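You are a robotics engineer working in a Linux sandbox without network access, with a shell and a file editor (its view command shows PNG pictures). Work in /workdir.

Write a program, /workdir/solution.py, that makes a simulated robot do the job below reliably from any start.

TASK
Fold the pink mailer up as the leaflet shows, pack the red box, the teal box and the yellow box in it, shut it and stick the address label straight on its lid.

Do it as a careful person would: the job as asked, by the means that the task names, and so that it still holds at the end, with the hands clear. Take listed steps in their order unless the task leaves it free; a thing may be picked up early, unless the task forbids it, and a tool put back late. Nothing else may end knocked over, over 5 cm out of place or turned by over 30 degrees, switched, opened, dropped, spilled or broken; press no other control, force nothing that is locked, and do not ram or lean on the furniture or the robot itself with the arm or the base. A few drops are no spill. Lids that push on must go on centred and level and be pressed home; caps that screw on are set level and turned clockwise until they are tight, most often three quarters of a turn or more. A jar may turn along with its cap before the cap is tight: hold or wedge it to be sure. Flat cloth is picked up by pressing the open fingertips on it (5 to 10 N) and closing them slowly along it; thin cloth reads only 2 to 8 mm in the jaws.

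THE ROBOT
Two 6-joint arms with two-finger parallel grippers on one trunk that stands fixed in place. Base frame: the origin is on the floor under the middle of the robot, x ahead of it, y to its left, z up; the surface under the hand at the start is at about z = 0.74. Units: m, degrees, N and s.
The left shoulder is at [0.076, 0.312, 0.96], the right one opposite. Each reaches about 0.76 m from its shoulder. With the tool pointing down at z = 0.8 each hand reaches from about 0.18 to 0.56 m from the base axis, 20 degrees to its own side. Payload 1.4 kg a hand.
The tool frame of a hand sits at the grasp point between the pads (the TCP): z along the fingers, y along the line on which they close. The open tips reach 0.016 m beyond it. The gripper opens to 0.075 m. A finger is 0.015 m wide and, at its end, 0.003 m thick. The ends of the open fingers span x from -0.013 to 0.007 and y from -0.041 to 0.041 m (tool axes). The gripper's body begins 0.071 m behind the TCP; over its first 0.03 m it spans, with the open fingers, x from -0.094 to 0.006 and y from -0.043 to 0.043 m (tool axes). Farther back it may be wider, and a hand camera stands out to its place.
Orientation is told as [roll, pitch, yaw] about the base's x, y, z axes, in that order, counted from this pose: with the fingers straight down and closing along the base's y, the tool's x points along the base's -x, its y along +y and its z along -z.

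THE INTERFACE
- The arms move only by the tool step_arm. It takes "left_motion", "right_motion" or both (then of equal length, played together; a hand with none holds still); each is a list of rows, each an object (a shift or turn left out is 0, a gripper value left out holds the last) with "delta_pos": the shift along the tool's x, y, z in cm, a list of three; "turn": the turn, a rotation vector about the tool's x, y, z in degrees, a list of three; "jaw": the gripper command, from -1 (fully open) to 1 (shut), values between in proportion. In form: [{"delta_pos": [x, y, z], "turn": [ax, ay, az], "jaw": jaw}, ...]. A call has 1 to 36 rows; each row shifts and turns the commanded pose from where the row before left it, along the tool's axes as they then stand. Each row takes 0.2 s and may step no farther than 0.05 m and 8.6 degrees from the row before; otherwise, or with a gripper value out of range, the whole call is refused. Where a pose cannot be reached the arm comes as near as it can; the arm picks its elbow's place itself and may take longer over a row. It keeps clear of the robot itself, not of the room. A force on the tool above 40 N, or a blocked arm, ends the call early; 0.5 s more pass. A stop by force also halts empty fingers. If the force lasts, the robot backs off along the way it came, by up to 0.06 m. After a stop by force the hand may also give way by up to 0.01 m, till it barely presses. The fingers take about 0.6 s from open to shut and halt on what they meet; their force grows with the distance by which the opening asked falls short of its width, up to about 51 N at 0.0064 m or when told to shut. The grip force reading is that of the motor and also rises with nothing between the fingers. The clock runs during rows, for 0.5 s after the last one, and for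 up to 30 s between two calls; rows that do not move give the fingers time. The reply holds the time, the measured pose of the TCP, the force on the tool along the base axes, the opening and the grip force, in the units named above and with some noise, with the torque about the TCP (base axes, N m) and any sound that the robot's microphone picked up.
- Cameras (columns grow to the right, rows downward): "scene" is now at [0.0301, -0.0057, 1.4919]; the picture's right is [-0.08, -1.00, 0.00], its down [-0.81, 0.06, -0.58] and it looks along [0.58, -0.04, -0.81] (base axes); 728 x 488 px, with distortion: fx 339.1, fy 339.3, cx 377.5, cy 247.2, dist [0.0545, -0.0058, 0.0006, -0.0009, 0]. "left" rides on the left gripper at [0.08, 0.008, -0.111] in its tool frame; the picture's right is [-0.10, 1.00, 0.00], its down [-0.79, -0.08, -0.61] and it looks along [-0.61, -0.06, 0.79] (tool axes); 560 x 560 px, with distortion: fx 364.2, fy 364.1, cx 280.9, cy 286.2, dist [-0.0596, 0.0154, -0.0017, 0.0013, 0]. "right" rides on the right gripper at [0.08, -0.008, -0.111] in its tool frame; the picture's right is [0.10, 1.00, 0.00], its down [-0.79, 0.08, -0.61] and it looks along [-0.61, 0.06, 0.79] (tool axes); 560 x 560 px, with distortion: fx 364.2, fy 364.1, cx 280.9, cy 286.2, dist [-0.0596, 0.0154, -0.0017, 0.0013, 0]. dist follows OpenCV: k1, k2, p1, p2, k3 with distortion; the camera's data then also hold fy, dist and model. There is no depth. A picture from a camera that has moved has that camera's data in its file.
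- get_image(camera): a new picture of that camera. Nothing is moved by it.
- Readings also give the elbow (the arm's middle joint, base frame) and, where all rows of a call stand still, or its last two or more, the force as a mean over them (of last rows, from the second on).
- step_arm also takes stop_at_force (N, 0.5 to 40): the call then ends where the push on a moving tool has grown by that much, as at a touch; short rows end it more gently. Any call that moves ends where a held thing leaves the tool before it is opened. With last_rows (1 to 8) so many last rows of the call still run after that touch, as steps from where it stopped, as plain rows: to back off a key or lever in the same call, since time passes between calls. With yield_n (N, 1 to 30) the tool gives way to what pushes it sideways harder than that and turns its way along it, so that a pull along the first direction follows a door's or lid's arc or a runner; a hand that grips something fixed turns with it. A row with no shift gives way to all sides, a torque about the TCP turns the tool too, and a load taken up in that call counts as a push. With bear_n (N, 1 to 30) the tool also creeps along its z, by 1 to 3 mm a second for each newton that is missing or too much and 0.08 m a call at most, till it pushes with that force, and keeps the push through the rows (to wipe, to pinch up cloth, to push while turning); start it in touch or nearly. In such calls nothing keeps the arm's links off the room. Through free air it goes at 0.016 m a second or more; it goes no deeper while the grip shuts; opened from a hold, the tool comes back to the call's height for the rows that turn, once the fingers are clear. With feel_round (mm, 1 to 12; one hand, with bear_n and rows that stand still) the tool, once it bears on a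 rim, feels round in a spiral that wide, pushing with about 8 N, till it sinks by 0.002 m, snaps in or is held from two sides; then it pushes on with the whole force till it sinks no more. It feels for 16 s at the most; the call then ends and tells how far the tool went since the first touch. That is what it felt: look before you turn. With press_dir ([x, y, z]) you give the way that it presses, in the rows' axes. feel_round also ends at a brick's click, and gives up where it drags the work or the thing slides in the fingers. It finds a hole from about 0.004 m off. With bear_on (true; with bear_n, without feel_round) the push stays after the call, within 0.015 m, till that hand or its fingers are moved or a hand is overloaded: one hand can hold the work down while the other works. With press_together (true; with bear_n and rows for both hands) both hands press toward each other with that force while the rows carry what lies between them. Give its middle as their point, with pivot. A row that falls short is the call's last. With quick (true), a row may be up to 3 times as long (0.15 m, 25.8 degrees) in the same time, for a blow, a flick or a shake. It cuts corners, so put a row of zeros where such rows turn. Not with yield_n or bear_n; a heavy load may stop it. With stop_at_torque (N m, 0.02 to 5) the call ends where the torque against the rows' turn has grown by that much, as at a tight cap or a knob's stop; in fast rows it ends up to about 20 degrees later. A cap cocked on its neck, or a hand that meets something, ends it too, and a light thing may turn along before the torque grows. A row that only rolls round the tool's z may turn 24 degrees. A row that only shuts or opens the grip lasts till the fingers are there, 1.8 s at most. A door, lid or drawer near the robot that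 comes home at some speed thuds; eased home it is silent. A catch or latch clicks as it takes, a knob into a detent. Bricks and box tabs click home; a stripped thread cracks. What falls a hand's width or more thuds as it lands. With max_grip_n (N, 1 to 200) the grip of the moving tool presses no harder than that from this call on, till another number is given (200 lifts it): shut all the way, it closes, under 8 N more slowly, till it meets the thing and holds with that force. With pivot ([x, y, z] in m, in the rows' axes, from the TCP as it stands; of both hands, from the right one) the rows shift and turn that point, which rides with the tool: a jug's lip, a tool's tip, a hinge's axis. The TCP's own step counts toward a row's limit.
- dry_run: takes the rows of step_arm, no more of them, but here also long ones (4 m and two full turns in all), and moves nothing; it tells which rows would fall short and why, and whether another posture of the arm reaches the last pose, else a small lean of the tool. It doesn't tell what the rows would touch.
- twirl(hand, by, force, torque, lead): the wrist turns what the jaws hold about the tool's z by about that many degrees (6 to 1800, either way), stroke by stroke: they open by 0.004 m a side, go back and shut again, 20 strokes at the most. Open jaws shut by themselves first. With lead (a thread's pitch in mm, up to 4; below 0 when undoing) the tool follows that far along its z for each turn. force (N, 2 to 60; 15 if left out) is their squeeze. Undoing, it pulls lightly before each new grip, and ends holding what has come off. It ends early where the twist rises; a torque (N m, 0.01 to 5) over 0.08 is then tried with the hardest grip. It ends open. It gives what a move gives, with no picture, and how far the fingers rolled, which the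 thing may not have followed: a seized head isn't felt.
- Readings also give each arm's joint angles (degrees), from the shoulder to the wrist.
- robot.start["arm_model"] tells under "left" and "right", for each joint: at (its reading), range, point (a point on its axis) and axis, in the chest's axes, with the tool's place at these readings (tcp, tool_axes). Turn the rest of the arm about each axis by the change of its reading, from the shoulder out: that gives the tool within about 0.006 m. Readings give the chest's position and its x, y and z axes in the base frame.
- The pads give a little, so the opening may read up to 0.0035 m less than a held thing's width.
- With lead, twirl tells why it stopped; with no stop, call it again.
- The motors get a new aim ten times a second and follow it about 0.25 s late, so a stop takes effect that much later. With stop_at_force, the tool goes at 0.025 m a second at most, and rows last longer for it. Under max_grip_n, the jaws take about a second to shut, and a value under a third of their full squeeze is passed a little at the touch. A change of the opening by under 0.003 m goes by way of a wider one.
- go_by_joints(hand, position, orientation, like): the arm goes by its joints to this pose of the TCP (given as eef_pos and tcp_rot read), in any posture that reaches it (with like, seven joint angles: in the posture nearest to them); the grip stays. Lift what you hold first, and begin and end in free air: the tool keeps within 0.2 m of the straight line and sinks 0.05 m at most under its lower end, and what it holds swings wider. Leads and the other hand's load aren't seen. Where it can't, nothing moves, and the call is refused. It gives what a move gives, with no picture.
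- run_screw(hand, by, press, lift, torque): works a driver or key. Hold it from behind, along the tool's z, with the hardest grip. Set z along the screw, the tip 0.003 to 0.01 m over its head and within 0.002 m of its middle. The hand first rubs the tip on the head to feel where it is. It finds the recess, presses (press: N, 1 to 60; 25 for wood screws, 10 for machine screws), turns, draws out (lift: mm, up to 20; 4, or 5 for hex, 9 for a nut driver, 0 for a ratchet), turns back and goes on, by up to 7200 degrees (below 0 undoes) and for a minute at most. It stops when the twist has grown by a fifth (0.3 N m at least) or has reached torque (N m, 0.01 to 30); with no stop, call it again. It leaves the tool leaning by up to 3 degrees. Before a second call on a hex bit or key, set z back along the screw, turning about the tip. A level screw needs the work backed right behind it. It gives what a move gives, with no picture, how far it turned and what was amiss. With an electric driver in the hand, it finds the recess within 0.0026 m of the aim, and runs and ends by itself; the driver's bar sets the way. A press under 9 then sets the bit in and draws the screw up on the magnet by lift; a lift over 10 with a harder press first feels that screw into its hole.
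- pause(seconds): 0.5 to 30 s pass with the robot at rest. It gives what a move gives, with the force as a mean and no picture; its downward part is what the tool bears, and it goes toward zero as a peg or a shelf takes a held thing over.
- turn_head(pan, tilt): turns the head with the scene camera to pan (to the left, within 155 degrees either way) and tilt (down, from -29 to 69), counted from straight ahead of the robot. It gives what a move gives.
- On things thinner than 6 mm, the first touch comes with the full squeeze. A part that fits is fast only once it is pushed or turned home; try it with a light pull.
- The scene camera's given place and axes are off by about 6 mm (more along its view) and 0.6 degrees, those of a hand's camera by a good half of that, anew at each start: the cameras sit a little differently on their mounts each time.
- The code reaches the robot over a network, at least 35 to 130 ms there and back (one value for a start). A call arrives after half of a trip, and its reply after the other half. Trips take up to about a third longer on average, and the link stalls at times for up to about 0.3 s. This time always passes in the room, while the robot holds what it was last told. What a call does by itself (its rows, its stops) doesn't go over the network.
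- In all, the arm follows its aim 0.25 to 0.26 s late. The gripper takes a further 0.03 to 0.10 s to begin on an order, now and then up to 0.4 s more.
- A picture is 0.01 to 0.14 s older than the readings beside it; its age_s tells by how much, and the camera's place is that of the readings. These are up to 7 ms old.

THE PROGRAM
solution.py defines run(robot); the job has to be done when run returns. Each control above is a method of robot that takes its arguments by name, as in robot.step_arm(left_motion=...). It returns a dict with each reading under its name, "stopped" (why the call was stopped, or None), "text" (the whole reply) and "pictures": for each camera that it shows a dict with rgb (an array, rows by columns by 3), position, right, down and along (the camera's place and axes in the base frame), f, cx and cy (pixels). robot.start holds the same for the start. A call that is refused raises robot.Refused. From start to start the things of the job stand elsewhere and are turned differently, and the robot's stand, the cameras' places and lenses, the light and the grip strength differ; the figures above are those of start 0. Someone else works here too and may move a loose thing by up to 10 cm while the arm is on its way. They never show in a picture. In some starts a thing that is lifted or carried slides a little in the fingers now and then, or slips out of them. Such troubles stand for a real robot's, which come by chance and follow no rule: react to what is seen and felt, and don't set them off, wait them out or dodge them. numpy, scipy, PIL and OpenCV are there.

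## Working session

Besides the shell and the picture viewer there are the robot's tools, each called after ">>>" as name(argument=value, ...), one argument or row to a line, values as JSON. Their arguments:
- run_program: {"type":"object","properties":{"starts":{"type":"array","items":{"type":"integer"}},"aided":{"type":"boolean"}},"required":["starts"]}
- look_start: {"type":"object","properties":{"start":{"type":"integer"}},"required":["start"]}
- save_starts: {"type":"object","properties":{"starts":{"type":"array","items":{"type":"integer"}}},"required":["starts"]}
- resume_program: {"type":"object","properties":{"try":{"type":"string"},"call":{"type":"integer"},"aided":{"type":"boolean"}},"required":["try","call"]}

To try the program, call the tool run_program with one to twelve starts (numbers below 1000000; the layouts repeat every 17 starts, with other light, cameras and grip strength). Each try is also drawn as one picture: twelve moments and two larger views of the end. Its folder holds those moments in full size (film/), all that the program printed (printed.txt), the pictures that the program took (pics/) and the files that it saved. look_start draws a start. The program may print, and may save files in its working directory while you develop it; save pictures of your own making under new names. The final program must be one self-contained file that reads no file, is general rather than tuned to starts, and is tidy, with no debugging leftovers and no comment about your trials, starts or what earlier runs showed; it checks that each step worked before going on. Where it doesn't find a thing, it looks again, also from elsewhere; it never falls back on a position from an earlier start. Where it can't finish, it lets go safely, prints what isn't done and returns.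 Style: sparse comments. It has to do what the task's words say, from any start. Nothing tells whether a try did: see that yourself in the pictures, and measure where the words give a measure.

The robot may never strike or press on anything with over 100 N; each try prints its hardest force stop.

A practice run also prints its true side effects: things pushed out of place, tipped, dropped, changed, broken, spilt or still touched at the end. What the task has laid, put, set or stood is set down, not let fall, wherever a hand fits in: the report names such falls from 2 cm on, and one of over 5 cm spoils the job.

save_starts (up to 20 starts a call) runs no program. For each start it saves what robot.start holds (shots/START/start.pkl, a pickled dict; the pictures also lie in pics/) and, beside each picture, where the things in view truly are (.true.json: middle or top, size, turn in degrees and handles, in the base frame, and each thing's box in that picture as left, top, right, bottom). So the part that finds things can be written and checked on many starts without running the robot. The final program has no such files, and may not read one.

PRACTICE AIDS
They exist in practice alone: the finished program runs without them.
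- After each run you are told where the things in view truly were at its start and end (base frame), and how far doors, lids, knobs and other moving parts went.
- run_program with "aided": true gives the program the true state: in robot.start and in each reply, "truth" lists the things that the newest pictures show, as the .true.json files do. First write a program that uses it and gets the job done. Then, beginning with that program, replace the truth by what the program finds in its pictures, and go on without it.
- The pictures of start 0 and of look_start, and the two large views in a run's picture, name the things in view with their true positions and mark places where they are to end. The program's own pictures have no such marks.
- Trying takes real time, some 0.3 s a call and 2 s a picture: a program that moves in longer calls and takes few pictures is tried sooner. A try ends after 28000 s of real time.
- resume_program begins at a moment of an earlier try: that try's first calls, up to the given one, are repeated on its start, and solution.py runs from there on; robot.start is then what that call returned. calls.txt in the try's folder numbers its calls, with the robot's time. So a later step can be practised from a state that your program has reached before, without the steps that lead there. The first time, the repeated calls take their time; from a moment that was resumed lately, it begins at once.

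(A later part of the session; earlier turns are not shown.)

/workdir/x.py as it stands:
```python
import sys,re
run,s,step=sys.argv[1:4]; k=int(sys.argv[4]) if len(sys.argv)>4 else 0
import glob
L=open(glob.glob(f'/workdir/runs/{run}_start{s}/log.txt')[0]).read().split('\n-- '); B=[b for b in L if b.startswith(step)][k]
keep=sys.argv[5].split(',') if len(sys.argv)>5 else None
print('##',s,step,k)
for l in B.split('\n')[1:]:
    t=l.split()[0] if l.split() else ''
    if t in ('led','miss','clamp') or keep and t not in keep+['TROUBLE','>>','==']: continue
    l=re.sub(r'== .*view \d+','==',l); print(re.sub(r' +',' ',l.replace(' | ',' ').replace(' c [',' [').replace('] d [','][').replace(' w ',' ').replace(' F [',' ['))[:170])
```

View /workdir/tmp/a.png

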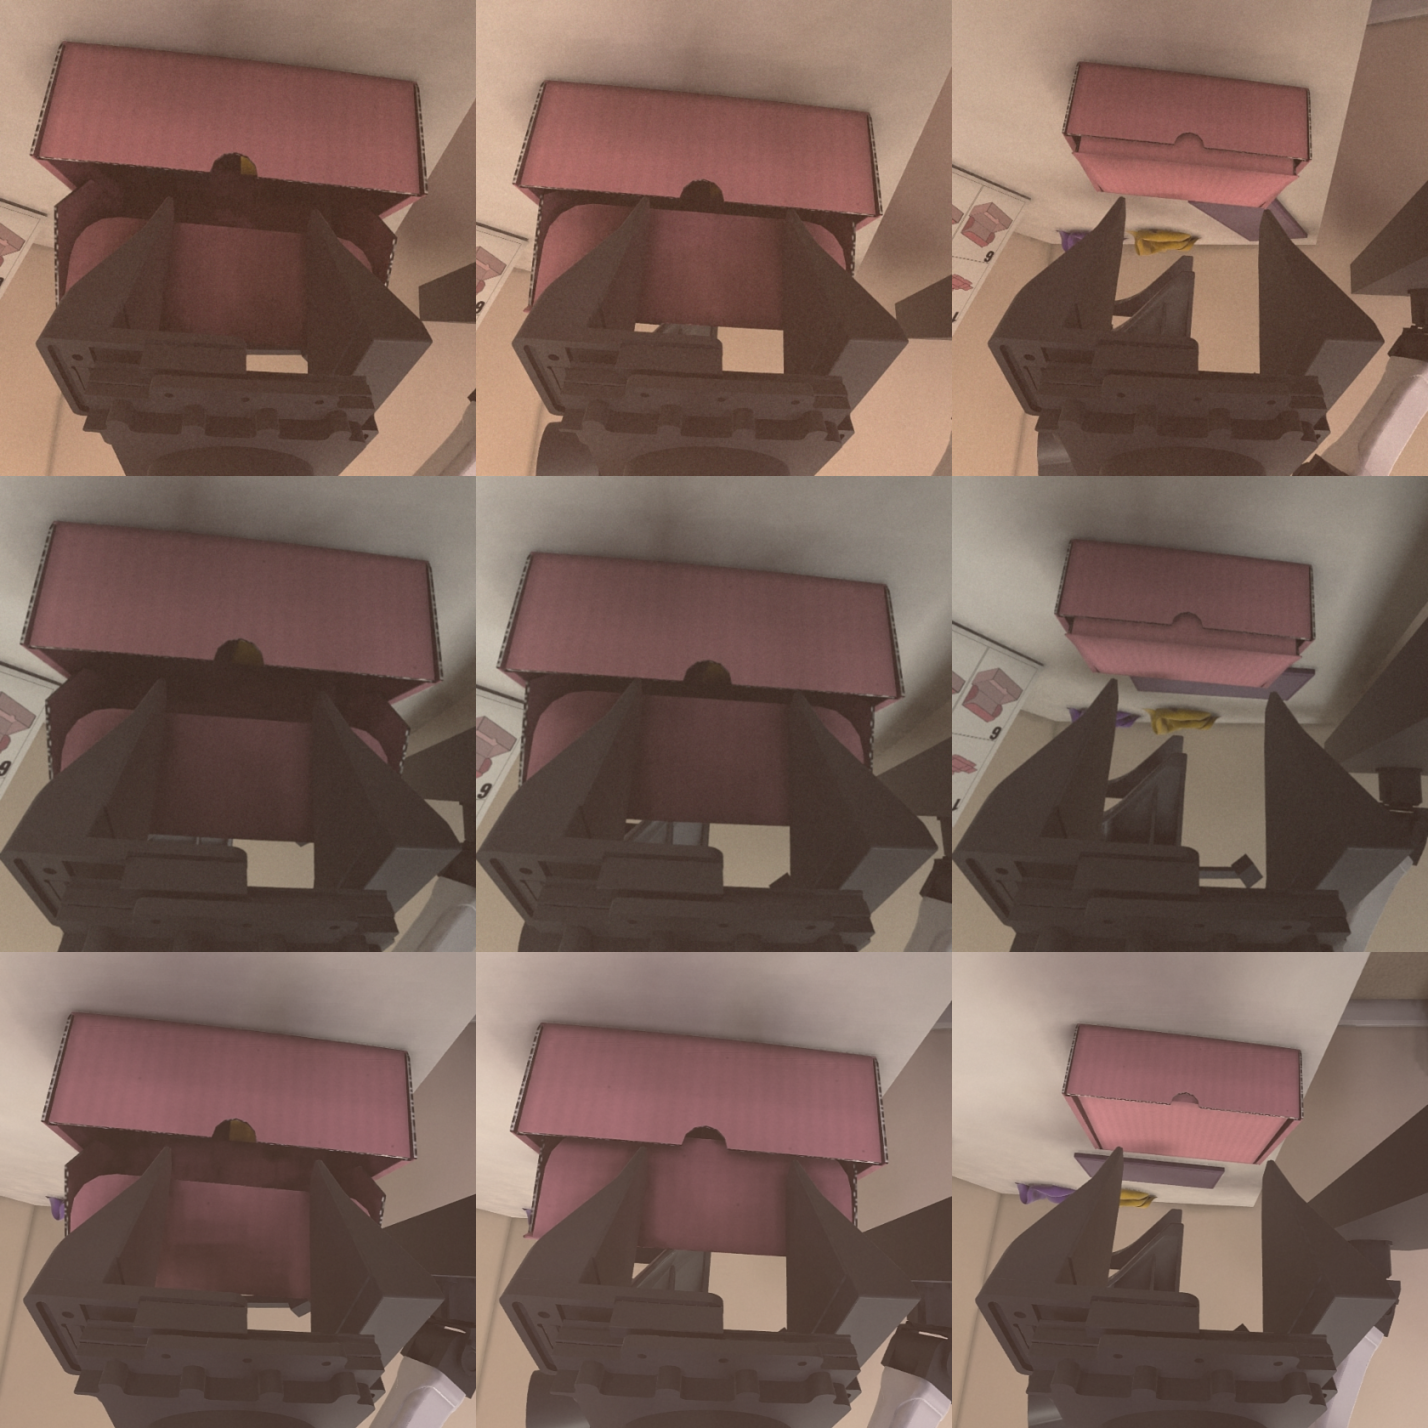

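```bash
cd /workdir && cat src/j_pack.py
```

```text
GOODS = {'teal': np.array([0.05, 0.05, 0.02]), 'yellow': np.array([0.055, 0.045, 0.018]), 'red': np.array([0.1, 0.04, 0.018])}
BOARD, FLOOR = 0.01, 0.0016


def blobs(view, mask, least):
    """The outlines of a mask's larger parts: each filled, and as points where nothing hides it."""
    mask = morph(morph(mask & (view.hidden == 0), cv2.MORPH_OPEN, 3), cv2.MORPH_CLOSE, 5)
    near = cv2.dilate(cv2.copyMakeBorder(view.hidden[1:-1, 1:-1], 1, 1, 1, 1, cv2.BORDER_CONSTANT, value=255), np.ones((5, 5), np.uint8))
    found = cv2.findContours(mask.astype(np.uint8), cv2.RETR_EXTERNAL, cv2.CHAIN_APPROX_NONE)[0]
    for line in sorted(found, key=cv2.contourArea, reverse=True)[:6]:
        edge = line[near[line[:, 0, 1], line[:, 0, 0]] == 0, 0]
        if cv2.contourArea(line) > least and len(edge) > 20:
            yield cv2.drawContours(np.zeros_like(near), [line], 0, 1, -1) > 0, edge[::1 + len(edge) // 120].astype(float)


def outside(points, P):
    n = (np.roll(P, -1, 0) - P)[:, ::-1] * [1, -1]
    return dot(points[:, None] - P, n / (norm(n)[:, None] + 1e-9)).max(1)


def fit_cuboid(view, blob, size, pose, start, firm=0.02):
    """Fits the values for pose(values) to a blob that holds a box's top and any part of its shaded sides.
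    Gives how well they agree, how much of the top is in view, and the values."""
    region, edge = blob

    def hulls(x):
        centre, R = pose(x)
        uv = view.project(corners(*np.outer(size, [-0.5, 0.5])) @ R.T + centre)
        return [P[cv2.convexHull(P.astype(np.float32), returnPoints=False)[:, 0]] for P in (uv[1::2], uv)]

    def miss(x):
        top, whole = (outside(edge, P) + 0.7 for P in hulls(x))
        return np.r_[np.minimum(top, 0) + np.maximum(whole, 0) + 0.03 * whole, firm * (x - start)]
    x = least_squares(miss, start, loss='soft_l1', max_nfev=20).x
    top, whole = (cv2.fillConvexPoly(np.zeros_like(view.hidden), np.round(P * 8).astype(np.int32), 1, shift=3) > 0 for P in hulls(x))
    seen = top & (view.hidden == 0)
    return (seen & region).sum() / (1 + (seen | region & ~whole).sum()), seen.sum() / (1 + cv2.contourArea(hulls(x)[0].astype(np.float32))), x


def tinted(view, name):
    r, g, b = np.moveaxis(view.log - view.white, -1, 0)
    return {'teal': (r - g < -0.055) & (b - g > -0.2), 'yellow': (b - g < -0.3) & (r - g < 0.38), 'red': (r - g > 0.42) & (abs(b - g) < 0.25),
            'board': (g < np.percentile(g, 90) - 0.5) & (r - g < 0.3) & (b - g > 0.3 * (r - g) - 0.01)}[name]


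def see_box(view, name):
    """The place of a box that lies flat, or None. Cloths have the same colours, so off the board the fit must be better."""
    size, best, board = GOODS[name], (0.7, None), tinted(view, 'board')
    for blob in blobs(view, tinted(view, name), 120):
        ring = morph(blob[0], cv2.MORPH_DILATE, 13) & ~morph(blob[0], cv2.MORPH_DILATE, 5) & (view.hidden == 0)
        level = BOARD if board[ring].sum() > 0.3 * ring.sum() else 0
        z = TABLE + level + size[2] / 2
        centre = view.onto(np.argwhere(blob[0]).mean(0)[::-1], z)[0]
        area = blob[0].sum() * (norm(centre - view.p) / view.K[0, 0]) ** 2 / size[0] / size[1]
        if norm(centre - shoulder(1)) > 0.78 or not 0.2 < area < 2.5:
            continue
        for a in range(0, 180, 30):
            share, seen, x = fit_cuboid(view, blob, size, lambda x: (centre + x * [0.001, 0.001, 0], turn(Z, x[2])), np.r_[0, 0, a])
            if seen > (0.5 if level else 0.9) and share + 5 * level > best[0]:
                best = (share + 5 * level, dict(zip('xya', (*centre[:2] + x[:2] / 1000, x[2])), level=level))
    return best[1]


def see_close(view, name, box):
    """The place of a box as the hand's camera sees it from nearby, or None if it is not about where it was."""
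    size, best = GOODS[name], (0.65, None)
    centre = np.array([box['x'], box['y'], TABLE + box['level'] + size[2] / 2])
    for blob, a in product(blobs(view, tinted(view, name), 600), box['a'] + np.array([0, 90])):
        share, seen, x = fit_cuboid(view, blob, size, lambda x: (centre + x[:3] / 1000, turn(Z, a + x[3])), np.zeros(4), np.array([0.2, 0.2, 0.6, 0.2]))
        if seen > 0.5 and share > best[0] and norm(x * [1, 1, 2, 1]) < 30:
            best = (share, dict(zip('xyza', (*centre[:2] + x[:2] / 1000, x[2] / 2000, box['a'] + x[3]))))
    return best[1]


def vantages(rig, arm):
    """Pictures of the table: from the head, with the head turned, then from above with a hand."""
    park(rig, *rig.arms)
    yield rig.view()
    rig.call('turn_head', pan=25 * arm.side, tilt=60)
    view = rig.view()
    rig.call('turn_head', pan=0, tilt=60)
    yield view
    for x, y in ((0.3, 0.36), (0.42, 0.36), (0.36, 0.14)):
        travel(rig, {arm: (np.array([x, y * arm.side - 0.09, 0.97]), tool(0, nod=15), OPEN)})
        yield rig.view(arm)


def find(rig, arm, see, what):
    for view in vantages(rig, arm):
        found = see(view)
        if found:
            return found
    raise Trouble(f'the {what} was not found')


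# for each box: the place of the middle of its back face in the mailer, and the hands that may put it there
SLOTS = {'teal': ((57, -37), [(0, 0, 7, 40)]), 'yellow': ((57, 28), [(0, 0, 0, 40)]),
         'red': ((-3, 0), [(heading, 10, 0, nod) for heading in (90, -90) for nod in (0, 15, 30)])}


def bite(hand, z=0):
    """From a box's foot to the fingertips."""
    return unit(hand[0]) * hand[3] / 8 + Z * (z + 9 - hand[3] / 20)


def slot_ways(rig, name):
    (u, v), hands = SLOTS[name]
    return [Way(Frame(rig, rig.left, u, v), [(*bite(hand, 85) - 24 * X, hand), tuple(bite(hand) - 24 * X)]) for hand in hands]


def pack_job(rig, name):
    return [slot_ways(rig, name)]


def grips(rig, name, box):
    """Margin, frame at the box, width and way into the mailer for each possible grip, the best first."""
    out, arm, here = [], rig.left, place_of(rig.mailer)[None]
    for way, turned in product(slot_ways(rig, name), (0, 90, 180, 270)):
        hand = way.points[0][3]
        width = GOODS[name][int((hand[0] + turned) % 180 == 0)]
        m = Frame(rig, arm, way=turned, thing=box)
        pick = Way(m, [(*bite(hand, box['level'] * 1000 + z), (hand[0], 0, 0, hand[3])) for z in (60, 0)])
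        if width < 0.06:
            out.append((min(pick.margin(place_of(box)[None], 1)[0], way.margin(here)[0]), pick, width, way))
    return sorted(out, key=lambda g: -min(g[0], 10) - g[0] / 50 - g[2] * 200)


def fetch(rig, name, box, by):
    """Draws a box that lies too far off nearer: two fingertips hook behind it, or else bear on its top."""
    arm, level = rig.left, box['level'] * 1000
    quarter = round(wrap(bearing(place_of(box) - shoulder(arm.side)) - box['a']) / 90)
    m, hand = Frame(rig, arm, way=90 * quarter, thing=box), (0, 0, 0, 42)
    x, z, push = GOODS[name][quarter % 2] * 500 + 20, level + 9, FREE
    if arm.room(*m.path([(x, 0, z, hand)])[0][:2]) < 2:
        x, z, push = -6, level + GOODS[name][2] * 1000, (0, 0, -2.5)
    m.reach((x - 6, 0, level + 55, hand, 0.03))
    m.go((x, 0, level + 35), (x, 0, z + 2), speed=0.06, free=True)
    m.go((x, 0, z, None, None, push), (x - 18 - min(130, by), 0, z), speed=0.06, tag='fetched')
    m.go((*m.tip() + (12, 0, 8), None, None, FREE), m.tip() + (15, 0, 70))


def pick_up(rig, name):
    arm = rig.left
    box = find(rig, arm, lambda view: see_box(view, name), name + ' box')
    margin, pick, width, way = grips(rig, name, box)[0]
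    note('box', name, place_of(box) * [1000, 1000, 1], box['level'] * 1000, margin, width * 1000, pick.points[0][3])
    beyond = norm((place_of(box) - shoulder(arm.side))[:2]) * 1000 - (460 if name == 'red' else 545)
    if margin < 3 and beyond > 15:
        return fetch(rig, name, box, beyond)
    if margin < -4:
        raise Trouble(f'the {name} box lies where it cannot be gripped')
    m, (above, low) = pick.frame, pick.points
    m.reach((*above, OPEN))
    m.go((*low[:2], low[2] + 30), speed=0.08, free=True)
    m.thing = see_close(rig.view(arm), name, box) or box
    if m.thing is box and rig.tries < 2:
        return m.go(above)
    m.go((*low[:2], low[2] + 20, low[3]), low, speed=0.06, tag='down')
    m.go((*low, SHUT), wait=3, tag='grip')
    size = min((GOODS[name], GOODS[name][[1, 0, 2]]), key=lambda size: abs(size[1] - arm.width - 0.001))
    held = abs(size[1] - arm.width - 0.001) < 0.004
    m.go(*[(*low, OPEN)] * (3 - 3 * held), (*low[:2], 75), speed=0.1, free=True, tag='lifted')
    if held and arm.width > size[1] - 0.005:
        arm.load, rig.carried = size[0] / 2, (size, way.points[0][3])


def lay_in(rig, name):
    """Sets the held box down in its place."""
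    size, hand = rig.carried
    look(rig)
    way = arrange(rig, [[way for way in slot_ways(rig, name) if way.points[0][3] == hand]], least=1)[0]
    m, arm, above = way.frame, way.arm, way.points[0]
    width, depth = size[1], size[hand[0] // 90 % 2] * 1000
    m.reach(above)
    if arm.width < width - 0.005:
        arm.load = 0
        return
    check(m)
    tilt = tool(*hand) @ tool(0, nod=hand[3]).T
    height = -(corners(*np.outer(size, [-500, 500])) @ tilt.T)[:, 2].min()
    x, y, z = [-depth / 2, 0, FLOOR * 1000 + height] + tilt @ (bite((0, 0, 0, hand[3])) - Z * size[2] * 500)
    clear = -18 if hand[0] == 0 else 0
    m.go((x + clear, y, z + 75, hand), (x + clear, y, z + 26), speed=0.06, tag='in')
    m.go((x + clear, y, z + 3), (x, y, z + 2), (x, y, z, None, None, (0, 0, -2)), speed=0.04, tag='laid')
    if m.tip()[2] > z + 5:
        m.go((x, y, z), wait=5, max_grip_n=3, tag='ease')
    m.go((x, y, z, None, width + 0.005, FREE), wait=3, max_grip_n=200, tag='open')
    m.go((x, y, 35), (x + clear, y, 100), speed=0.08, free=True, tag='out')
    arm.load = 0


def packed(rig, name):
    """Whether a scene picture shows the box's colour within the mailer's rim."""
    view = overlook(rig)
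    Q = turn(Z, rig.mailer['a'])
    inside = view.fill([np.array([[-54, -84, 62], [58, -84, 62], [58, 84, 62], [-54, 84, 62]]) / 1000 @ Q.T + place_of(rig.mailer) * [1, 1, 0] + TABLE * Z]) > 0
    note('   packed', (morph(tinted(view, name), cv2.MORPH_OPEN, 3) & inside).sum())
    return (morph(tinted(view, name), cv2.MORPH_OPEN, 3) & inside).sum() > 150


def pack(rig, name):
    if not rig.left.load:
        arrange(rig, pack_job(rig, name), *[pack_job(rig, other) for other in GOODS])
        pick_up(rig, name)
    if rig.left.load:
        lay_in(rig, name)
        return packed(rig, name)
```

```bash
cd /workdir && for a in "33 0" "33 1" "37 0" "37 1" "47 0" "47 1" "28 0" "44 0"; do set -- $a; python3 x.py 098 $1 'shut the lid' $2 lower,fork,crease,edge,down,out,home | grep -v '^ front' | sed -e 's/ 7[0-9.]* \[/ [/' -e 's/LWT8[0-9] //' -e 's/RWT8[0-9] //'| cut -c1-110; done
```

```text
## 33 shut the lid 0
lower l [-36 1 71][-5 -2 4] 0 [0 1 1] M351,-39,69 LID86 TF7
fork l [17 0 60][1 -3 1] [1 1 0] M345,-56,68 BW86 LID78 TF7
crease r [-103 4 99][0 0 -1] [0 0 1] M345,-56,68 BW86 LID78 TF7
crease r [-101 4 61][-1 0 -1] 69.9 [-1 0 2] M345,-56,68 BW86 LID92 TF11
crease r [-97 3 42][5 -2 5] [-1 0 4] M348,-52,69 BW88 LID89 TF42
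crease r [-82 3 29][10 -5 10] 69.9 [-3 1 5] M355,-40,69 BW90 LID87 TF67
crease r [-107 4 26][2 -1 2] 69.9 [2 -1 -1] M355,-40,69 BW90 LID87 TF40
edge r [-113 4 57][1 0 -1] [-1 0 0] M353,-46,68 BW90 LID78 TF38
edge r [-99 3 57][4 0 1] [-3 1 -1] M353,-45,68 BW90 LID73 TF57
edge r [-75 3 62][-1 -1 -1] [-5 2 1] M354,-43,68 BW90 LID76 TF68
edge r [-53 3 71][-8 0 -3] 69.9 [-7 1 1] M354,-42,68/3 BW90 LID72 TF94
down l [22 0 68][3 -1 -8] [2 1 -1] M355,-39,68 BW90 LID70 TF95
out r [-98 3 77][3 -1 3] [1 0 -1] M354,-41,68 BW90 LID79 TF50
home l [18 0 53][5 -1 0] [3 2 6] M354,-41,68 BW91 LID88 TF46
== M353,-41,68 BW91 LID53 TF46 t[23 -40 12]-89/0 y[32 25 11]-180/0 r[-25 10 11]177/0 a[-361 -182 75]-82/0
## 33 shut the lid 1
lower l [-34 2 70][-3 -1 1] 0 [1 1 1] M353,-41,68 BW91 LID83 TF46
fork l [23 -2 60][-1 -3 -1] [1 -1 0] M354,-44,69 BW91 LID76 TF46
crease r [-100 0 100][0 0 0] [0 0 1] M354,-44,69 BW91 LID76 TF46
crease r [-98 0 62][1 1 0] [0 0 0] M354,-44,69 BW91 LID76 TF46
crease r [-94 0 43][3 0 1] [-1 0 1] M354,-44,69 BW91 LID80 TF54
crease r [-79 0 30][6 0 5] [-3 1 0] M356,-40,68 BW91 LID81 TF74
crease r [-104 0 27][2 -2 3] [0 0 -1] M356,-40,68 BW91 LID77 TF50
edge r [-110 0 58][3 -1 3] [-1 1 1] M354,-44,67 BW91 LID77 TF50
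edge r [-96 0 58][7 -2 4] 69.9 [-2 1 1] M353,-47,67 BW91 LID70 TF64
edge r [-72 0 63][8 -3 5] 69.9 [-3 0 0] M353,-45,67 BW91 LID61 TF100
edge r [-50 0 72][-5 -3 -2] [-7 1 2] M356,-40,67 BW91 LID60 TF102
down l [29 -2 69][3 -2 -2] [3 1 2] M356,-38,67 BW91 LID61 TF102
down l [25 -2 63][6 -2 1] [4 2 3] M356,-39,67 BW91 LID69 TF98
out r [-95 0 78][1 1 1] [0 1 0] M356,-38,67 BW91 LID72 TF57
home l [24 -2 54][6 -1 -1] [3 2 5] M356,-39,67 BW91 LID88 TF52
== M355,-40,67 BW91 LID54 TF51 t[23 -41 12]-89/0 y[33 26 11]-180/0 r[-23 12 11]177/0 a[-359 -187 75]-81/0
## 37 shut the lid 0
 >> ['the left forearm leant on something, up to 26 N', 'stopped in row 14 (left hand): the arm was blocked; t
lower l [-35 6 68][-4 -1 5] 0 [1 2 1] M347,-77,79 BW88 LID84 TF6
fork l [24 3 58][2 -2 1] [2 2 1] M346,-82,80 BW88 LID78 TF6
crease r [-98 6 99][0 -3 0] [-1 0 0] M346,-82,80 BW88 LID78 TF6
crease r [-96 6 61][-1 -2 1] [-1 0 2] M346,-82,80 BW88 LID90 TF8
crease r [-92 6 42][2 -2 3] [-1 0 5] M346,-82,80 BW89 LID89 TF35
crease r [-77 6 29][6 -3 6] [-3 0 2] M348,-71,81 BW90 LID87 TF60
crease r [-102 6 26][3 -2 3] [-1 0 1] M348,-71,81 BW90 LID88 TF37
edge r [-108 6 57][-1 -2 0] [-2 2 0] M345,-76,79 BW90 LID78 TF28
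edge r [-94 6 57][-1 -1 0] [-3 1 1] M345,-73,78 BW90 LID70 TF52
edge r [-70 5 62][3 -2 2] [-1 0 0] M346,-74,79 BW90 LID56 TF92
edge r [-48 5 71][3 -1 0] [-2 1 0] M344,-76,79 BW90 LID47 TF116
down l [30 3 66][-2 1 4] [2 1 0] M345,-76,78 BW90 LID59 TF117
down l [26 3 61][3 0 6] [5 0 5] M346,-74,78 BW90 LID66 TF113
out r [-93 6 77][1 0 1] [0 -1 0] M346,-73,79 BW90 LID78 TF100
home l [25 3 51][6 0 -2] [4 2 5] M346,-73,79 BW91 LID91 TF88
== M346,-73,79 BW91 TF88 t[29 -41 12]-180/0? y[27 27 11]-180/0? r[-24 3 11]178/0? a[-461 -167 75]-58/0
## 37 shut the lid 1
lower l [-37 -2 66][0 0 0] 0 [1 2 1] M346,-73,79 BW91 LID91 TF88
fork l [17 -2 55][2 2 -4] [2 2 0] M346,-74,79 BW91 LID91 TF88
crease r [-100 0 100][-1 -2 0] [0 0 -1] M346,-74,79 BW91 LID91 TF88
crease r [-98 0 62][-1 0 0] [-1 0 1] M346,-74,79 BW91 LID91 TF88
crease r [-94 0 43][1 -2 1] [0 -2 -1] M346,-74,79 BW91 LID91 TF88
crease r [-79 0 30][6 -3 2] [0 -2 0] M346,-74,79 BW91 LID91 TF88
crease r [-104 0 27][0 -1 0] [1 -1 0] M346,-74,79 BW91 LID91 TF88
edge r [-110 0 58][2 -3 2] [0 2 1] M345,-77,78 BW91 LID91 TF88
edge r [-96 0 58][6 -3 3] [-1 1 0] M344,-80,78 BW91 LID91 TF88
edge r [-72 0 63][11 -3 5] [-1 1 0] M344,-82,78 BW91 LID91 TF88
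edge r [-50 0 72][13 -5 8] [0 1 0] M344,-83,78 BW91 LID91 TF88
down l [22 -2 63][-1 2 -2] [0 1 -1] M344,-83,78 BW91 LID91 TF88
down l [18 -2 58][0 2 -8] [1 1 1] M344,-83,78 BW91 LID91 TF88
out r [-95 0 78][1 -1 1] [0 1 0] M344,-83,78 BW91 LID91 TF88
home l [17 -2 48][10 2 1] [5 3 7] M344,-83,78 BW91 LID91 TF88
== M342,-89,77 BW91 LID91 TF88 t[47 -40 12]-178/0? y[43 27 11]-178/0? r[-8 2 11]-180/0? a[-438 -183 75]-56/0
## 47 shut the lid 0
lower l [-34 2 71][-2 0 4] 0 [1 3 1] M369,-46,69 BW88 LID85 TF8
fork l [20 1 59][1 -2 -1] [1 2 2] M366,-56,68 BW88 LID81 TF8
crease r [-99 3 100][1 1 2] [-1 1 1] M366,-56,68 BW88 LID81 TF8
crease r [-97 3 62][0 1 2] [-1 0 1] M366,-56,68 BW88 LID89 TF11
crease r [-93 3 43][3 -1 6] [-1 0 3] M366,-54,68 BW89 LID89 TF32
crease r [-78 3 30][7 -4 9] [-4 3 3] M371,-47,69 BW90 LID87 TF64
crease r [-103 4 27][2 0 4] [1 1 -1] M371,-47,69 BW90 LID88 TF37
edge r [-109 4 58][3 -1 3] [-1 1 0] M367,-53,69 BW90 LID81 TF30
edge r [-95 3 58][7 -2 6] [-1 1 0] M367,-54,69 BW90 LID81 TF37
edge r [-71 3 63][8 -2 7] [-2 1 1] M368,-53,68 BW90 LID84 TF35
edge r [-49 3 72][13 -2 12] [-1 0 1] M367,-53,68 BW90 LID79 TF30
down l [25 1 68][-2 5 -6] [0 0 0] M366,-54,68 BW91 LID79 TF30
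out r [-94 3 78][3 0 4] [0 0 0] M355,-69,78 BW91 LID78 TF30
home l [20 1 53][7 1 0] [3 1 5] M355,-69,78 BW91 LID88 TF29
== M354,-69,78 BW91 LID54 TF29 t[22 -43 12]179/0 y[32 28 11]-180/0 r[-28 4 11]178/0? a[-418 -120 75]-114/0
## 47 shut the lid 1
lower l [-31 0 70][-2 0 1] 0 [2 2 2] M354,-69,78 BW91 LID84 TF29
fork l [23 1 58][2 0 -2] [1 -1 1] M354,-70,78 BW91 LID81 TF29
crease r [-100 1 100][0 1 1] [0 -1 0] M354,-70,78 BW91 LID81 TF29
crease r [-98 1 62][0 2 0] [0 -1 1] M354,-70,78 BW91 LID81 TF29
crease r [-94 1 43][0 1 2] [-1 -1 1] M354,-70,78 BW91 LID85 TF35
crease r [-79 1 30][2 2 3] [-3 1 2] M356,-66,78 BW91 LID88 TF52
crease r [-104 1 27][1 0 2] [1 -1 -1] M356,-66,78 BW91 LID87 TF36
edge r [-110 1 58][3 0 2] [-1 2 0] M354,-70,77 BW91 LID80 TF30
edge r [-96 1 58][4 0 2] [-2 1 1] M354,-70,78 BW91 LID77 TF42
edge r [-72 1 63][5 -1 3] [-1 0 1] M354,-69,77 BW91 LID82 TF38
edge r [-50 1 72][9 -2 6] [-1 0 1] M354,-69,77 BW91 LID83 TF30
down l [29 1 67][-1 3 -4] [0 0 1] M354,-70,77 BW91 LID81 TF30
out r [-95 1 78][1 2 2] [0 -1 0] M346,-84,86 BW91 LID80 TF30
home l [24 1 52][8 2 1] [3 2 7] M346,-85,86 BW91 LID88 TF28
== M346,-89,86 BW91 LID55 TF28 t[22 -43 12]179/0 y[32 29 11]-180/0 r[-7 2 11]170/0? a[-410 -67 75]-122/0
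## 28 shut the lid 0
lower l [-34 3 71][-8 -11 25] 0 [2 3 4] M345,-47,79 BW91 LID20 RLW72 RWT93 TF118
fork l [20 2 60][2 -6 1] [0 2 0] M347,-15,64/90 BW90 RLW72 RWT93
crease r [-100 0 100][0 2 -2] 69.6 [-1 -1 0] M347,-15,64/90 BW90 RLW72 RWT93
crease r [-98 0 62][-1 2 -1] 69.6 [0 0 0] M347,-15,64/90 BW90 RLW72 RWT93
crease r [-94 0 43][1 0 1] 69.6 [-1 0 1] M347,-15,64/90 BW90 RLW72 RWT93
crease r [-79 0 30][7 -1 5] 69.6 [-1 0 1] M347,-15,64/90 BW90 RLW72 RWT93
crease r [-104 0 27][0 0 2] 69.6 [1 -1 -1] M347,-15,64/90 BW90 RLW72 RWT93
edge r [-110 0 58][2 1 1] 69.6 [0 1 0] M347,-16,64/89 BW90 RLW72 RWT93
edge r [-96 0 58][8 -1 5] 69.6 [-1 1 0] M348,-15,64/90 BW90 RLW72 RWT93
edge r [-72 0 63][11 -2 7] 69.6 [-1 2 -1] M348,-15,64/90 BW90 RLW72 RWT93
edge r [-50 0 72][13 -3 7] 69.6 [-1 1 0] M348,-15,64/90 BW90 RLW72 RWT93
down l [25 2 68][-1 -6 2] [0 -1 -1] M348,-15,64/90 BW90 RWT93
down l [21 2 63][-1 -6 -1] [1 2 1] M347,-15,64/90 BW90 RWT93
out r [-95 0 78][1 0 2] 69.6 [0 0 1] M347,-15,64/90 BW90 RWT93
home l [20 2 53][5 -7 -4] [1 1 3] M346,-18,64/86 BW86 RWT93
== M346,-14,64/86 BW86 TF63 t[16 -44 27]-180/90 y[14 24 24]-180/90 r[44 5 22]179/90 a[-307 -250 75]-62/0
## 44 shut the lid 0
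lower l [-33 0 71][-5 -2 2] 0 [-1 -2 1] M361,88,81 LID54 TF92
TROUBLE the hand met something M372,127,81/53 LID90 TF55
== M367,98,81 BW84 LLW-4 LID50 TF50 t[30 -52 12]0/0 y[33 33 11]0/0 r[-18 0 11]176/0 a[-373 -155 75]-63/0
TROUBLE hopeless given up M367,98,81 BW84 LLW-4 LID50 TF50
```

```bash
cd /workdir && for a in "28 left 0" "28 right 0" "44 left 0" "44 right 0" "44 right 1"; do set -- $a; python3 x.py 098 $1 "fold the $2 wing" $3 | sed -e 's/LWT8[0-9] //' -e 's/RWT8[0-9] //'| cut -c1-150; done; python3 x.py 098 28 'shut the lid' 0 | head -14;  python3 x.py 098 44 'shut the lid' 0 | head -14; python3 x.py 098 37 'shut the lid' 0 | head -14; grep -h "== fold the right wing:" runs/09[58]*/log.txt | cut -c1-100
```

```text
## 28 fold the left wing 0
goal [350 -80 -10] -71.44 15.7 53.22
carry left -1 (-58, -45, 32, (90, 0, 0)) 25
 peek 107 l [0.2 -2.4 0.9] e [0 0.1 0.7 -0.2 -0.2 0] 103 0.73 M389,-81,-21
 look 108 s [1.5 5.6 0.4] B81 F0 LID-5 345 0.84 M350,-77,-10 
 ways 0 7 15.41
 peek 109 r [0.7 -0.1 -1] e [0 0 2.6 -0.4 -0.1 0] 109 0.66 M350,-77,-10
 peek 110 l [-1.1 -2 -0.3] e [0 0.1 0.2 0.4 -0.1 0] 254 0.72 M349,-76,-10
wing l [65 115 122][10 2 6] 50 [4 1 0] M349,-76,-10 BW84 LLW12
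wing l [49 104 121][14 3 7] 59.8 [3 1 0] M348,-76,-10 LLW12 LID14
wing l [37 86 121][19 4 9] 51.6 [3 1 1] M347,-77,-10 LLW10 LID17
wing l [36 66 121][18 1 13] 43.4 [2 2 1] M347,-77,-10 LLW11 LID17 TF43
wing l [41 53 121][18 -1 13] 33.2 [2 2 0] M347,-77,-10 LLW5 LID15 TF43
flat l [54 52 122][9 0 7] 0 [-2 0 0] M347,-77,-10 LID5 TF45
off l [54 172 142][9 -1 5] 70.2 [-1 1 0] M347,-76,-9 BW91 LID7
 look 111 s [-3.1 0.8 0.7] LW87 B85 F1 LID20 316 0.81 M347,-76,-9 
== M347,-76,-9 t[28 -42 12]177/0 y[29 26 11]176/0 r[-4 7 23]175/50 a[138 -305 75]11/0
## 28 fold the right wing 0
 ways 1 0 11.54
 peek 112 l [3.1 -3.9 0.1] e [-0.1 0.2 0.3 0 -0.1 0] 66 0.92 M347,-76,-9
 peek 113 r [8.7 -2.7 0.1] e [-0.3 0.1 -0.4 -0.1 0.1 0] 242 0.67 M356,-78,-9
wing r [74 -119 123][2 0 1] 50.3 [2 -2 0] M356,-78,-9 BW91 LID8 RLW8
wing r [58 -107 122][8 -4 1] 60.2 [3 -1 0] M356,-78,-9 BW91 LID16 RLW21
wing r [46 -89 121][10 -6 1] 52.3 [2 -2 0] M356,-78,-9 LID16 RLW57
wing r [46 -69 121][6 -4 1] 42.5 [0 -1 1] M356,-77,-9 LID6 RLW116 TF44
wing r [51 -56 122][-1 -2 -3] 32.6 [-2 -2 -1] M356,-77,-9 RLW132 TF44
flat r [64 -56 122][-4 -3 -2] 4.3 [-1 -1 1] M356,-77,-9 RLW172 TF7
off r [64 -176 142][0 -1 0] 69.6 [-1 1 0] M356,-77,-9 BW91
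 look 114 s [9.1 -0.9 0.5] LW87 RW93 B85 F1 LID17 334 0.85 M356,-77,-9 
== M356,-77,-9 t[28 -43 12]177/0 y[29 26 11]176/0 r[-4 7 23]175/49 a[129 -306 75]11/0
## 44 fold the left wing 0
goal [425 -20 0] -99 16.65 40
carry left -1 (-58, -45, 32, (90, 0, 0)) 25
 peek 125 l [1.8 -1.2 1.9] e [-0.1 0 1.1 -0.2 -0.2 0] 92 0.66 M419,-47,-23
 look 126 s [-0.8 -0.3 0.6] B91 F11 LID-7 313 0.86 M419,-47,-23 
 look 127 s [-1.1 1 0.5] B92 F12 LID-7 426 0.85 M413,-25,-1 
 ways 0 7 18.07
 peek 128 r [1.1 -1.4 -2.4] e [0 0.1 0.1 0 -0.1 0] 83 0.66 M413,-25,-1
 peek 129 l [-3.3 -1.9 -0.5] e [0.1 0.1 0 0.1 -0.1 0] 200 0.6 M409,-22,0/1
 look 130 s [-4.4 3 -1] B92 F11 LID-7 230 0.8 M409,-22,0/1 
wing l [65 118 122][-4 -2 -2] 50.6 [3 -1 0] M410,-25,-1 LLW3
wing l [49 106 122][-1 -1 -1] 59.6 [2 1 0] M410,-25,-1 LLW5
wing l [37 88 121][0 -2 -1] 52 [3 0 0] M410,-25,0 LLW3
wing l [36 68 121][3 -1 1] 43 [0 0 0] M410,-25,0 LID8 TF49
wing l [41 55 121][3 -2 1] 33.3 [0 1 0] M410,-25,0 LID7 TF49
 >> ['the right forearm leant on something, up to 21 N']
flat l [55 55 122][8 -1 10] 1.1 [-2 4 1] M416,-22,-1/4 FW86 LID14 TF6
off l [54 175 142][0 -2 -1] 69.7 [-2 -1 0] M416,-22,-1/4 BW86 FW86 RLW-6
 look 131 s [8 -0.3 0.2] LW88 B88 F12 LID5 431 0.89 M417,-22,-1 FW86 TF25
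== M417,-22,-1 FW86 TF25 t[30 -43 12]1/0 y[22 31 11]2/0 r[-14 -1 21]-179/34 a[50 -272 75]19/0
## 44 fold the right wing 0
 ways 1 0 19.06
 peek 132 l [0.2 -1.3 0.2] e [0 0.1 1.5 0.2 -0.2 0] 98 0.77 M417,-22,-1
 peek 133 r [0.8 -1.5 -0.1] e [0 0.1 -1 -0.4 0.1 0] 347 0.94 M416,-23,-1/1
wing r [65 -120 123][-9 2 -4] 50 [2 0 0] M418,-19,1 RLW-4
wing r [49 -108 123][-8 3 0] 59.6 [2 0 -1] M417,-19,1 RLW-4
wing r [38 -90 122][-3 2 2] 51.8 [2 -1 0] M417,-19,0 LID5 RLW-2
wing r [37 -70 122][0 4 3] 43.2 [3 -1 0] M417,-20,0 LID6 RLW-3 TF22
wing r [42 -57 122][1 4 1] 32.6 [0 -1 1] M417,-20,0 LID4 RLW-4 TF24
flat r [56 -57 123][-2 2 2] 1.1 [-1 0 0] M417,-20,0 LID5 RLW-4 TF4
off r [54 -177 143][-4 2 1] 69.5 [-2 1 1] M417,-20,0 BW89 RLW-4
 look 134 s [-0.4 1.4 -0.1] LW88 RW-9 B90 F12 LID5 428 0.9 M417,-20,0 LID2 TF21
== M417,-20,0 LID2 TF21 t[28 -44 12]0/0 y[23 31 11]2/0 r[-16 -1 20]-180/33 a[45 -275 75]18/0
## 44 fold the right wing 1
 ways 1 0 19.06
 peek 135 l [-0.9 -2.6 0.1] e [0 0.1 0.1 0 -0.8 0] 181 0.81 M417,-20,0
 peek 136 r [-1.1 -2.7 -0.4] e [0 0.1 -1.2 -0.4 0.1 0] 252 0.77 M414,-23,-1/1
wing r [63 -121 124][0 1 1] 50 [3 -1 -1] M413,-24,-1 BW89 RLW22
wing r [47 -109 123][1 -1 1] 59.8 [3 -1 -1] M413,-24,-2/1 LID6 RLW59
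wing r [35 -91 122][0 1 1] 51.7 [2 -1 1] M413,-24,-2/1 LID4
wing r [35 -71 122][-3 2 -1] 42.7 [1 -2 1] M413,-24,-1/1 LID3 RLW118 TF21
wing r [40 -58 122][-3 1 -2] 33.1 [-1 -1 0] M413,-23,-1 LID2 RLW137 TF21
flat r [53 -58 123][-6 0 -1] 5.2 [-2 -1 1] M413,-23,-1 LID4 RLW172 TF7
off r [51 -178 143][-2 2 -1] 70.4 [-2 1 -1] M413,-23,-1 BW89
 look 137 s [-2.7 -2.5 -0.8] LW89 RW93 B90 F11 LID4 450 0.92 M413,-23,-1 TF21
== M413,-23,-1 TF21 t[25 -50 12]-7/0 y[24 33 11]3/0 r[-18 1 20]177/32 a[54 -271 75]19/0
## 28 shut the lid 0
goal [350 -40 80] -120.32 14 25.64
carry left 1 (-58, -45, 32, (-90, 0, 30)) 25
 peek 116 l [1.4 -5.3 -0.4] e [-0.1 0.2 0.1 0 -0.1 0] 65 0.86 M356,-77,-9
!! route left 21 2 [1 18] 127.02 8.65 11.33 68.35 16.35
 look 117 s [-2.8 -2.9 0.6] LW87 RW93 B88 F-1 LID8 496 0.96 M345,-47,80 
 ways 0 0 16.78
 ways 1 0 19.84
 peek 118 l [-3.4 -3.7 -1.2] e [0.1 0.1 1.2 0 -0.1 0] 123 0.82 M345,-47,80
lower l [-34 3 71][-8 -11 25] 0 [2 3 4] M345,-47,79 BW91 LID20 RLW72 RWT93 TF118
off l [16 2 159][-3 -8 8] 0 [0 -3 1] M346,-45,79/15 BW91 RLW72 RWT93 TF88
 peek 119 r [-0.1 11.4 0.2] e [0 -0.5 -2.3 0 0 0] 31 0.19 M346,-45,79/15
 peek 120 l [5.1 9.8 0.3] e [-0.2 -0.4 1.8 -0.1 0 0] 17 0.14 M347,-14,64/90
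fork l [20 2 60][2 -6 1] 75 [0 2 0] M347,-15,64/90 BW90 RLW72 RWT93
## 44 shut the lid 0
goal [365 60 80] -106.33 15.09 32.64
carry left -1 (-58, -45, 32, (90, 0, 0)) 25
 peek 139 l [1.1 -2 1.3] e [0 0.1 1.4 0 -0.3 0] 97 0.7 M413,-23,-1
!! room left 0 None
 look 140 s [-0.2 -1.6 -0.5] LW88 RW93 B87 F15 LID4 445 0.88 M354,53,79 
 ways 0 0 15.63
 ways 1 0 13.56
 peek 141 l [0.1 -3.6 -0.6] e [0 0.1 0.6 -0.1 -0.4 0] 147 0.94 M354,53,79
lower l [-33 0 71][-5 -2 2] 0 [-1 -2 1] M361,88,81 LID54 TF92
off l [16 -1 159][-3 -1 3] 0 [0 0 0] M365,107,79 BW89 LID16 TF77
 peek 142 r [11.3 52.2 0.1] e [-0.5 -2.1 2 0 0 0] 133 0.79 M365,107,79
TROUBLE the hand met something M372,127,81/53 LID90 TF55
 ** moved purple gift board [0 14 0]
## 37 shut the lid 0
goal [350 -80 80] -87.15 15.05 8.35
carry left -1 (-58, -45, 32, (90, 0, -10)) 25
 peek 137 l [1 -2.2 1.4] e [0 0.1 4.9 -0.1 -0.3 0] 97 0.67 M305,-115,-10
!! room left -7 None
 >> ['the left forearm leant on something, up to 26 N', 'stopped in row 14 (left hand): the arm was blocked; the commanded pose is now the measured one']
 ways 1 0 11.67
 peek 138 l [-6 -3.9 -1.1] e [0.2 0.2 3.4 -0.1 -0.2 0] 150 0.96 M346,-80,79
lower l [-35 6 68][-4 -1 5] 0 [1 2 1] M347,-77,79 BW88 LID84 TF6
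off l [15 5 157][1 0 0] 0 [0 -2 0] M347,-77,79 BW88 LID45 TF6
 peek 139 r [-2.6 2.6 -1.6] e [0.1 -0.1 1.3 0 0 0] 132 0.8 M347,-77,79
 peek 140 l [-3.6 1 -1.4] e [0.1 0 2.6 -0.1 -0.2 0] 107 0.8 M347,-77,79
fork l [24 3 58][2 -2 1] 74.5 [2 2 1] M346,-82,80 BW88 LID78 TF6
crease r [-98 6 99][0 -3 0] 70.4 [-1 0 0] M346,-82,80 BW88 LID78 TF6
== fold the right wing: call 509 t 776.2 view 111 M392,-81,-11 LWT85 t[27 -41 12]89/0 y[23 27 11]90/
== fold the right wing: call 513 t 818.5 view 115 M314,15,1 TF2 t[26 -40 12]-179/0 y[31 25 11]-180/0
== fold the right wing: call 540 t 858.4 view 112 M396,-112,-10 RIW93 RWT86 t[28 -41 12]-1/0 y[29 27
== fold the right wing: call 476 t 764.6 view 111 M318,-67,-9 LWT95 t[29 -44 12]179/0 y[20 29 11]-17
== fold the right wing: call 531 t 868.4 view 119 M391,-128,-10 TF2 t[17 -46 12]-1/0 y[31 24 11]1/0 
== fold the right wing: call 536 t 856.5 view 114 M356,-77,-9  t[28 -43 12]177/0 y[29 26 11]176/0 r[
== fold the right wing: call 480 t 766.8 view 105 M391,-114,-10  t[27 -42 12]-1/0 y[15 30 11]5/0 r[-
== fold the right wing: call 539 t 863.6 view 114 M369,-95,-11  t[21 -40 12]-90/0 y[31 25 11]-180/0 
== fold the right wing: call 533 t 835.8 view 115 M348,-3,-1  t[28 -42 12]-180/0 y[28 25 11]-179/0 r
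== fold the right wing: call 634 t 1049.8 view 135 M305,-115,-10  t[29 -42 12]179/0 y[28 24 11]-179/
== fold the right wing: call 580 t 920.2 view 126 M372,-117,-11  t[27 -42 12]-1/0 y[24 25 11]85/0 r[
== fold the right wing: call 641 t 1094.9 view 137 M413,-23,-1 TF21 t[25 -50 12]-7/0 y[24 33 11]3/0 
== fold the right wing: call 499 t 792.4 view 110 M354,-118,-10  t[18 -39 12]85/0 y[25 22 11]85/0 r[
== fold the right wing: call 548 t 900.1 view 116 M399,-111,-11  t[21 -44 12]178/0 y[32 27 11]-180/0
```

```bash
cd /workdir && for s in 25 31 33 36 37 41 46 47; do for w in left right; do python3 x.py 098 $s "fold the $w wing" 0 wing,flat | python3 -c "
import sys,re
o=[]
for l in sys.stdin:
    if l.startswith(('wing','flat')):
        d=re.findall(r'\[(.*?)\]',l)[1].split()[0]; g=lambda k,z='0':(re.findall(' '+k+r'(-?\d+)',l) or [z])[0]
        o.append(f\"d{d} B{g('BW','90')} L{g('LID')} W{g('[LR]LW','?')}\"+(' w'+l.split(']')[2].split()[0] if l.startswith('flat') else ''))
print('$s $w',' | '.join(o))"; done; done; for s in 28 44 36; do python3 x.py 098 $s 'pack the red' 0 in,laid,ease,open,out,lifted,grip,box,peek,ways| cut -c1-170; done
```

```text
25 left d3 B90 L0 W12 | d4 B90 L0 W49 | d5 B90 L11 W82 | d5 B90 L6 W116 | d2 B90 L4 W133 | d-2 B90 L7 W172 w4.6
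25 right d3 B90 L0 W15 | d4 B90 L0 W54 | d2 B90 L10 W? | d2 B90 L5 W117 | d1 B90 L3 W136 | d-2 B90 L6 W172 w5
31 left d5 B90 L0 W11 | d5 B90 L0 W50 | d6 B90 L12 W85 | d5 B90 L5 W119 | d4 B90 L3 W135 | d0 B90 L7 W172 w4.9
31 right d4 B90 L0 W14 | d3 B90 L0 W51 | d4 B90 L12 W83 | d3 B90 L8 W115 | d2 B90 L4 W137 | d-3 B90 L7 W172 w4.6
33 left d5 B90 L0 W12 | d8 B90 L13 W51 | d8 B90 L13 W? | d4 B90 L5 W121 | d3 B90 L4 W140 | d0 B90 L7 W172 w5.3
33 right d4 B86 L0 W14 | d5 B90 L0 W51 | d5 B90 L13 W86 | d3 B90 L8 W117 | d2 B90 L6 W135 | d0 B90 L7 W172 w4.9
36 left d3 B90 L0 W10 | d6 B90 L0 W42 | d8 B90 L13 W85 | d3 B90 L4 W120 | d1 B90 L0 W139 | d-5 B90 L5 W172 w5.3
36 right d1 B90 L0 W10 | d2 B90 L0 W45 | d2 B90 L12 W81 | d-2 B90 L6 W113 | d-2 B90 L4 W131 | d-3 B90 L6 W172 w4.5
37 left d3 B88 L0 W12 | d4 B90 L0 W50 | d5 B90 L12 W86 | d4 B90 L3 W120 | d4 B90 L0 W139 | d-2 B90 L5 W172 w5.2
37 right d3 B90 L0 W10 | d6 B90 L0 W42 | d6 B90 L14 W81 | d3 B90 L6 W116 | d0 B90 L3 W135 | d-2 B90 L5 W172 w4.9
41 left d4 B90 L0 W10 | d5 B90 L0 W46 | d5 B90 L12 W82 | d3 B90 L6 W114 | d2 B90 L3 W134 | d-1 B90 L6 W172 w5.3
41 right d3 B90 L0 W12 | d5 B90 L0 W48 | d5 B90 L12 W84 | d2 B90 L6 W115 | d0 B90 L3 W134 | d-2 B90 L5 W172 w5.6
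46 left d6 B90 L0 W16 | d5 B90 L0 W57 | d4 B90 L12 W? | d2 B90 L8 W116 | d3 B90 L5 W135 | d1 B90 L8 W172 w5.5
46 right d3 B90 L0 W13 | d2 B90 L0 W52 | d3 B90 L14 W86 | d2 B90 L8 W116 | d0 B90 L5 W134 | d-1 B90 L6 W172 w4.8
47 left d4 B90 L0 W13 | d5 B90 L0 W53 | d3 B90 L11 W? | d3 B90 L3 W120 | d2 B90 L3 W139 | d-2 B90 L5 W172 w5
47 right d4 B88 L0 W14 | d3 B90 L0 W52 | d4 B90 L11 W84 | d1 B90 L5 W114 | d1 B90 L3 W134 | d-3 B90 L6 W172 w4.8
## 28 pack the red 0
 peek 99 r [1.4 -0.3 -0.5] e [-0.1 0 1.2 0 -0.3 0] 125 0.77 M409,-87,-22
 ways 5 0 15.08
box red [362 278.4 -84.7] 10 15.08 40 (-90, 0, 0, 30)
grip l [-150 321 15][2 -3 0] 39.1 [0 0 2] M391,-82,-21 
lifted l [-150 321 73][5 -2 2] 39.1 [-1 1 -1] M391,-82,-21 
 ways 0 0 15.08
 peek 104 l [2.1 2.9 -4.1] e [-0.1 -0.1 -2.2 0.1 0 0] 15 0.28 M391,-82,-21
 >> ['the left forearm leant on something, up to 6 N']
in l [-23 -4 39][32 -2 25] 39.1 [2 -1 1] M391,-82,-21 BW88 LID-12
 >> ['the left forearm leant on something, up to 6 N']
laid l [-23 -4 13][24 -1 19] 39.1 [-1 0 4] M391,-82,-21/4 BW84
ease l [-23 -4 13][24 -1 19] 39.8 [0 0 4] M391,-82,-21/4 BW84
open l [-23 -4 13][22 -1 17] 44.8 [1 1 1] M389,-81,-21/8 BW84
out l [-23 -4 100][11 4 7] 44.8 [2 -1 -1] M389,-81,-21 BW84 LID-10 TF43
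== M389,-81,-21 t[30 -41 12]179/0 y[29 26 11]177/0 r[-4 7 23]176/53 a[158 -280 75]23/0
## 44 pack the red 0
 ways 5 0 17.88
box red [404.7 245 36.7] 10 17.88 40 (-90, 0, 0, 30)
grip l [-132 263 16][-1 -1 -2] 39.1 [0 0 2] M419,-47,-23 BW88 LID-6
lifted l [-132 263 74][0 0 -1] 39.1 [1 0 -2] M419,-47,-23 BW88 LID-6
 ways 0 0 17.91
 peek 122 l [3.3 -4.1 0.1] e [-0.1 0.2 0 0 0 0] 28 0.39 M419,-47,-23
 >> ['the left forearm leant on something, up to 6 N']
in l [-23 -4 38][30 -7 27] 39.1 [0 0 1] M419,-47,-23 BW88 LID-10
 >> ['the left forearm leant on something, up to 9 N']
laid l [-23 -4 12][28 -6 17] 39.1 [-1 0 4] M419,-47,-23 BW84
ease l [-23 -4 12][27 -6 16] 39.8 [0 1 4] M418,-47,-23 BW84
open l [-23 -4 12][18 -4 12] 44.8 [-4 -1 1] M419,-47,-23/7 BW84
out l [-23 -4 100][2 1 -2] 44.8 [-1 0 -1] M419,-47,-23 BW84 LID-15
== M419,-47,-23 RLW-6 t[28 -43 12]3/0 y[19 32 11]3/0 r[-14 -1 22]-177/40 a[136 -211 75]41/0
## 36 pack the red 0
 ways 5 0 36.51
box red [373.5 337.7 -100.7] 10 36.34 40 (-90, 0, 0, 30)
grip l [-67 324 15][-1 0 -3] 39 [0 0 2] M393,11,-8 BW88
lifted l [-67 324 73][-1 -1 0] 39 [0 0 -2] M393,11,-8 BW88
 ways 0 0 36.39
 peek 104 l [1.9 -2.6 -0.6] e [-0.1 0.1 1.5 0 0 0] 28 0.41 M393,11,-8
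in l [-23 -4 38][1 0 -1] 39 [1 -1 0] M393,11,-8 BW88
laid l [-23 -4 12][-2 0 -3] 39 [-1 2 3] M393,11,-8 BW88
open l [-23 -4 12][-3 -1 -2] 45 [0 1 1] M396,11,-8 BW88 FW84
out l [-23 -4 100][1 -1 -1] 45 [0 -1 -1] M396,11,-8 BW88 FW84 LID-16
== M396,11,-8 FW84 LID-16 t[27 -43 12]179/0 y[33 25 11]-179/0 r[-27 -2 11]5/0 a[86 -353 75]23/0
```

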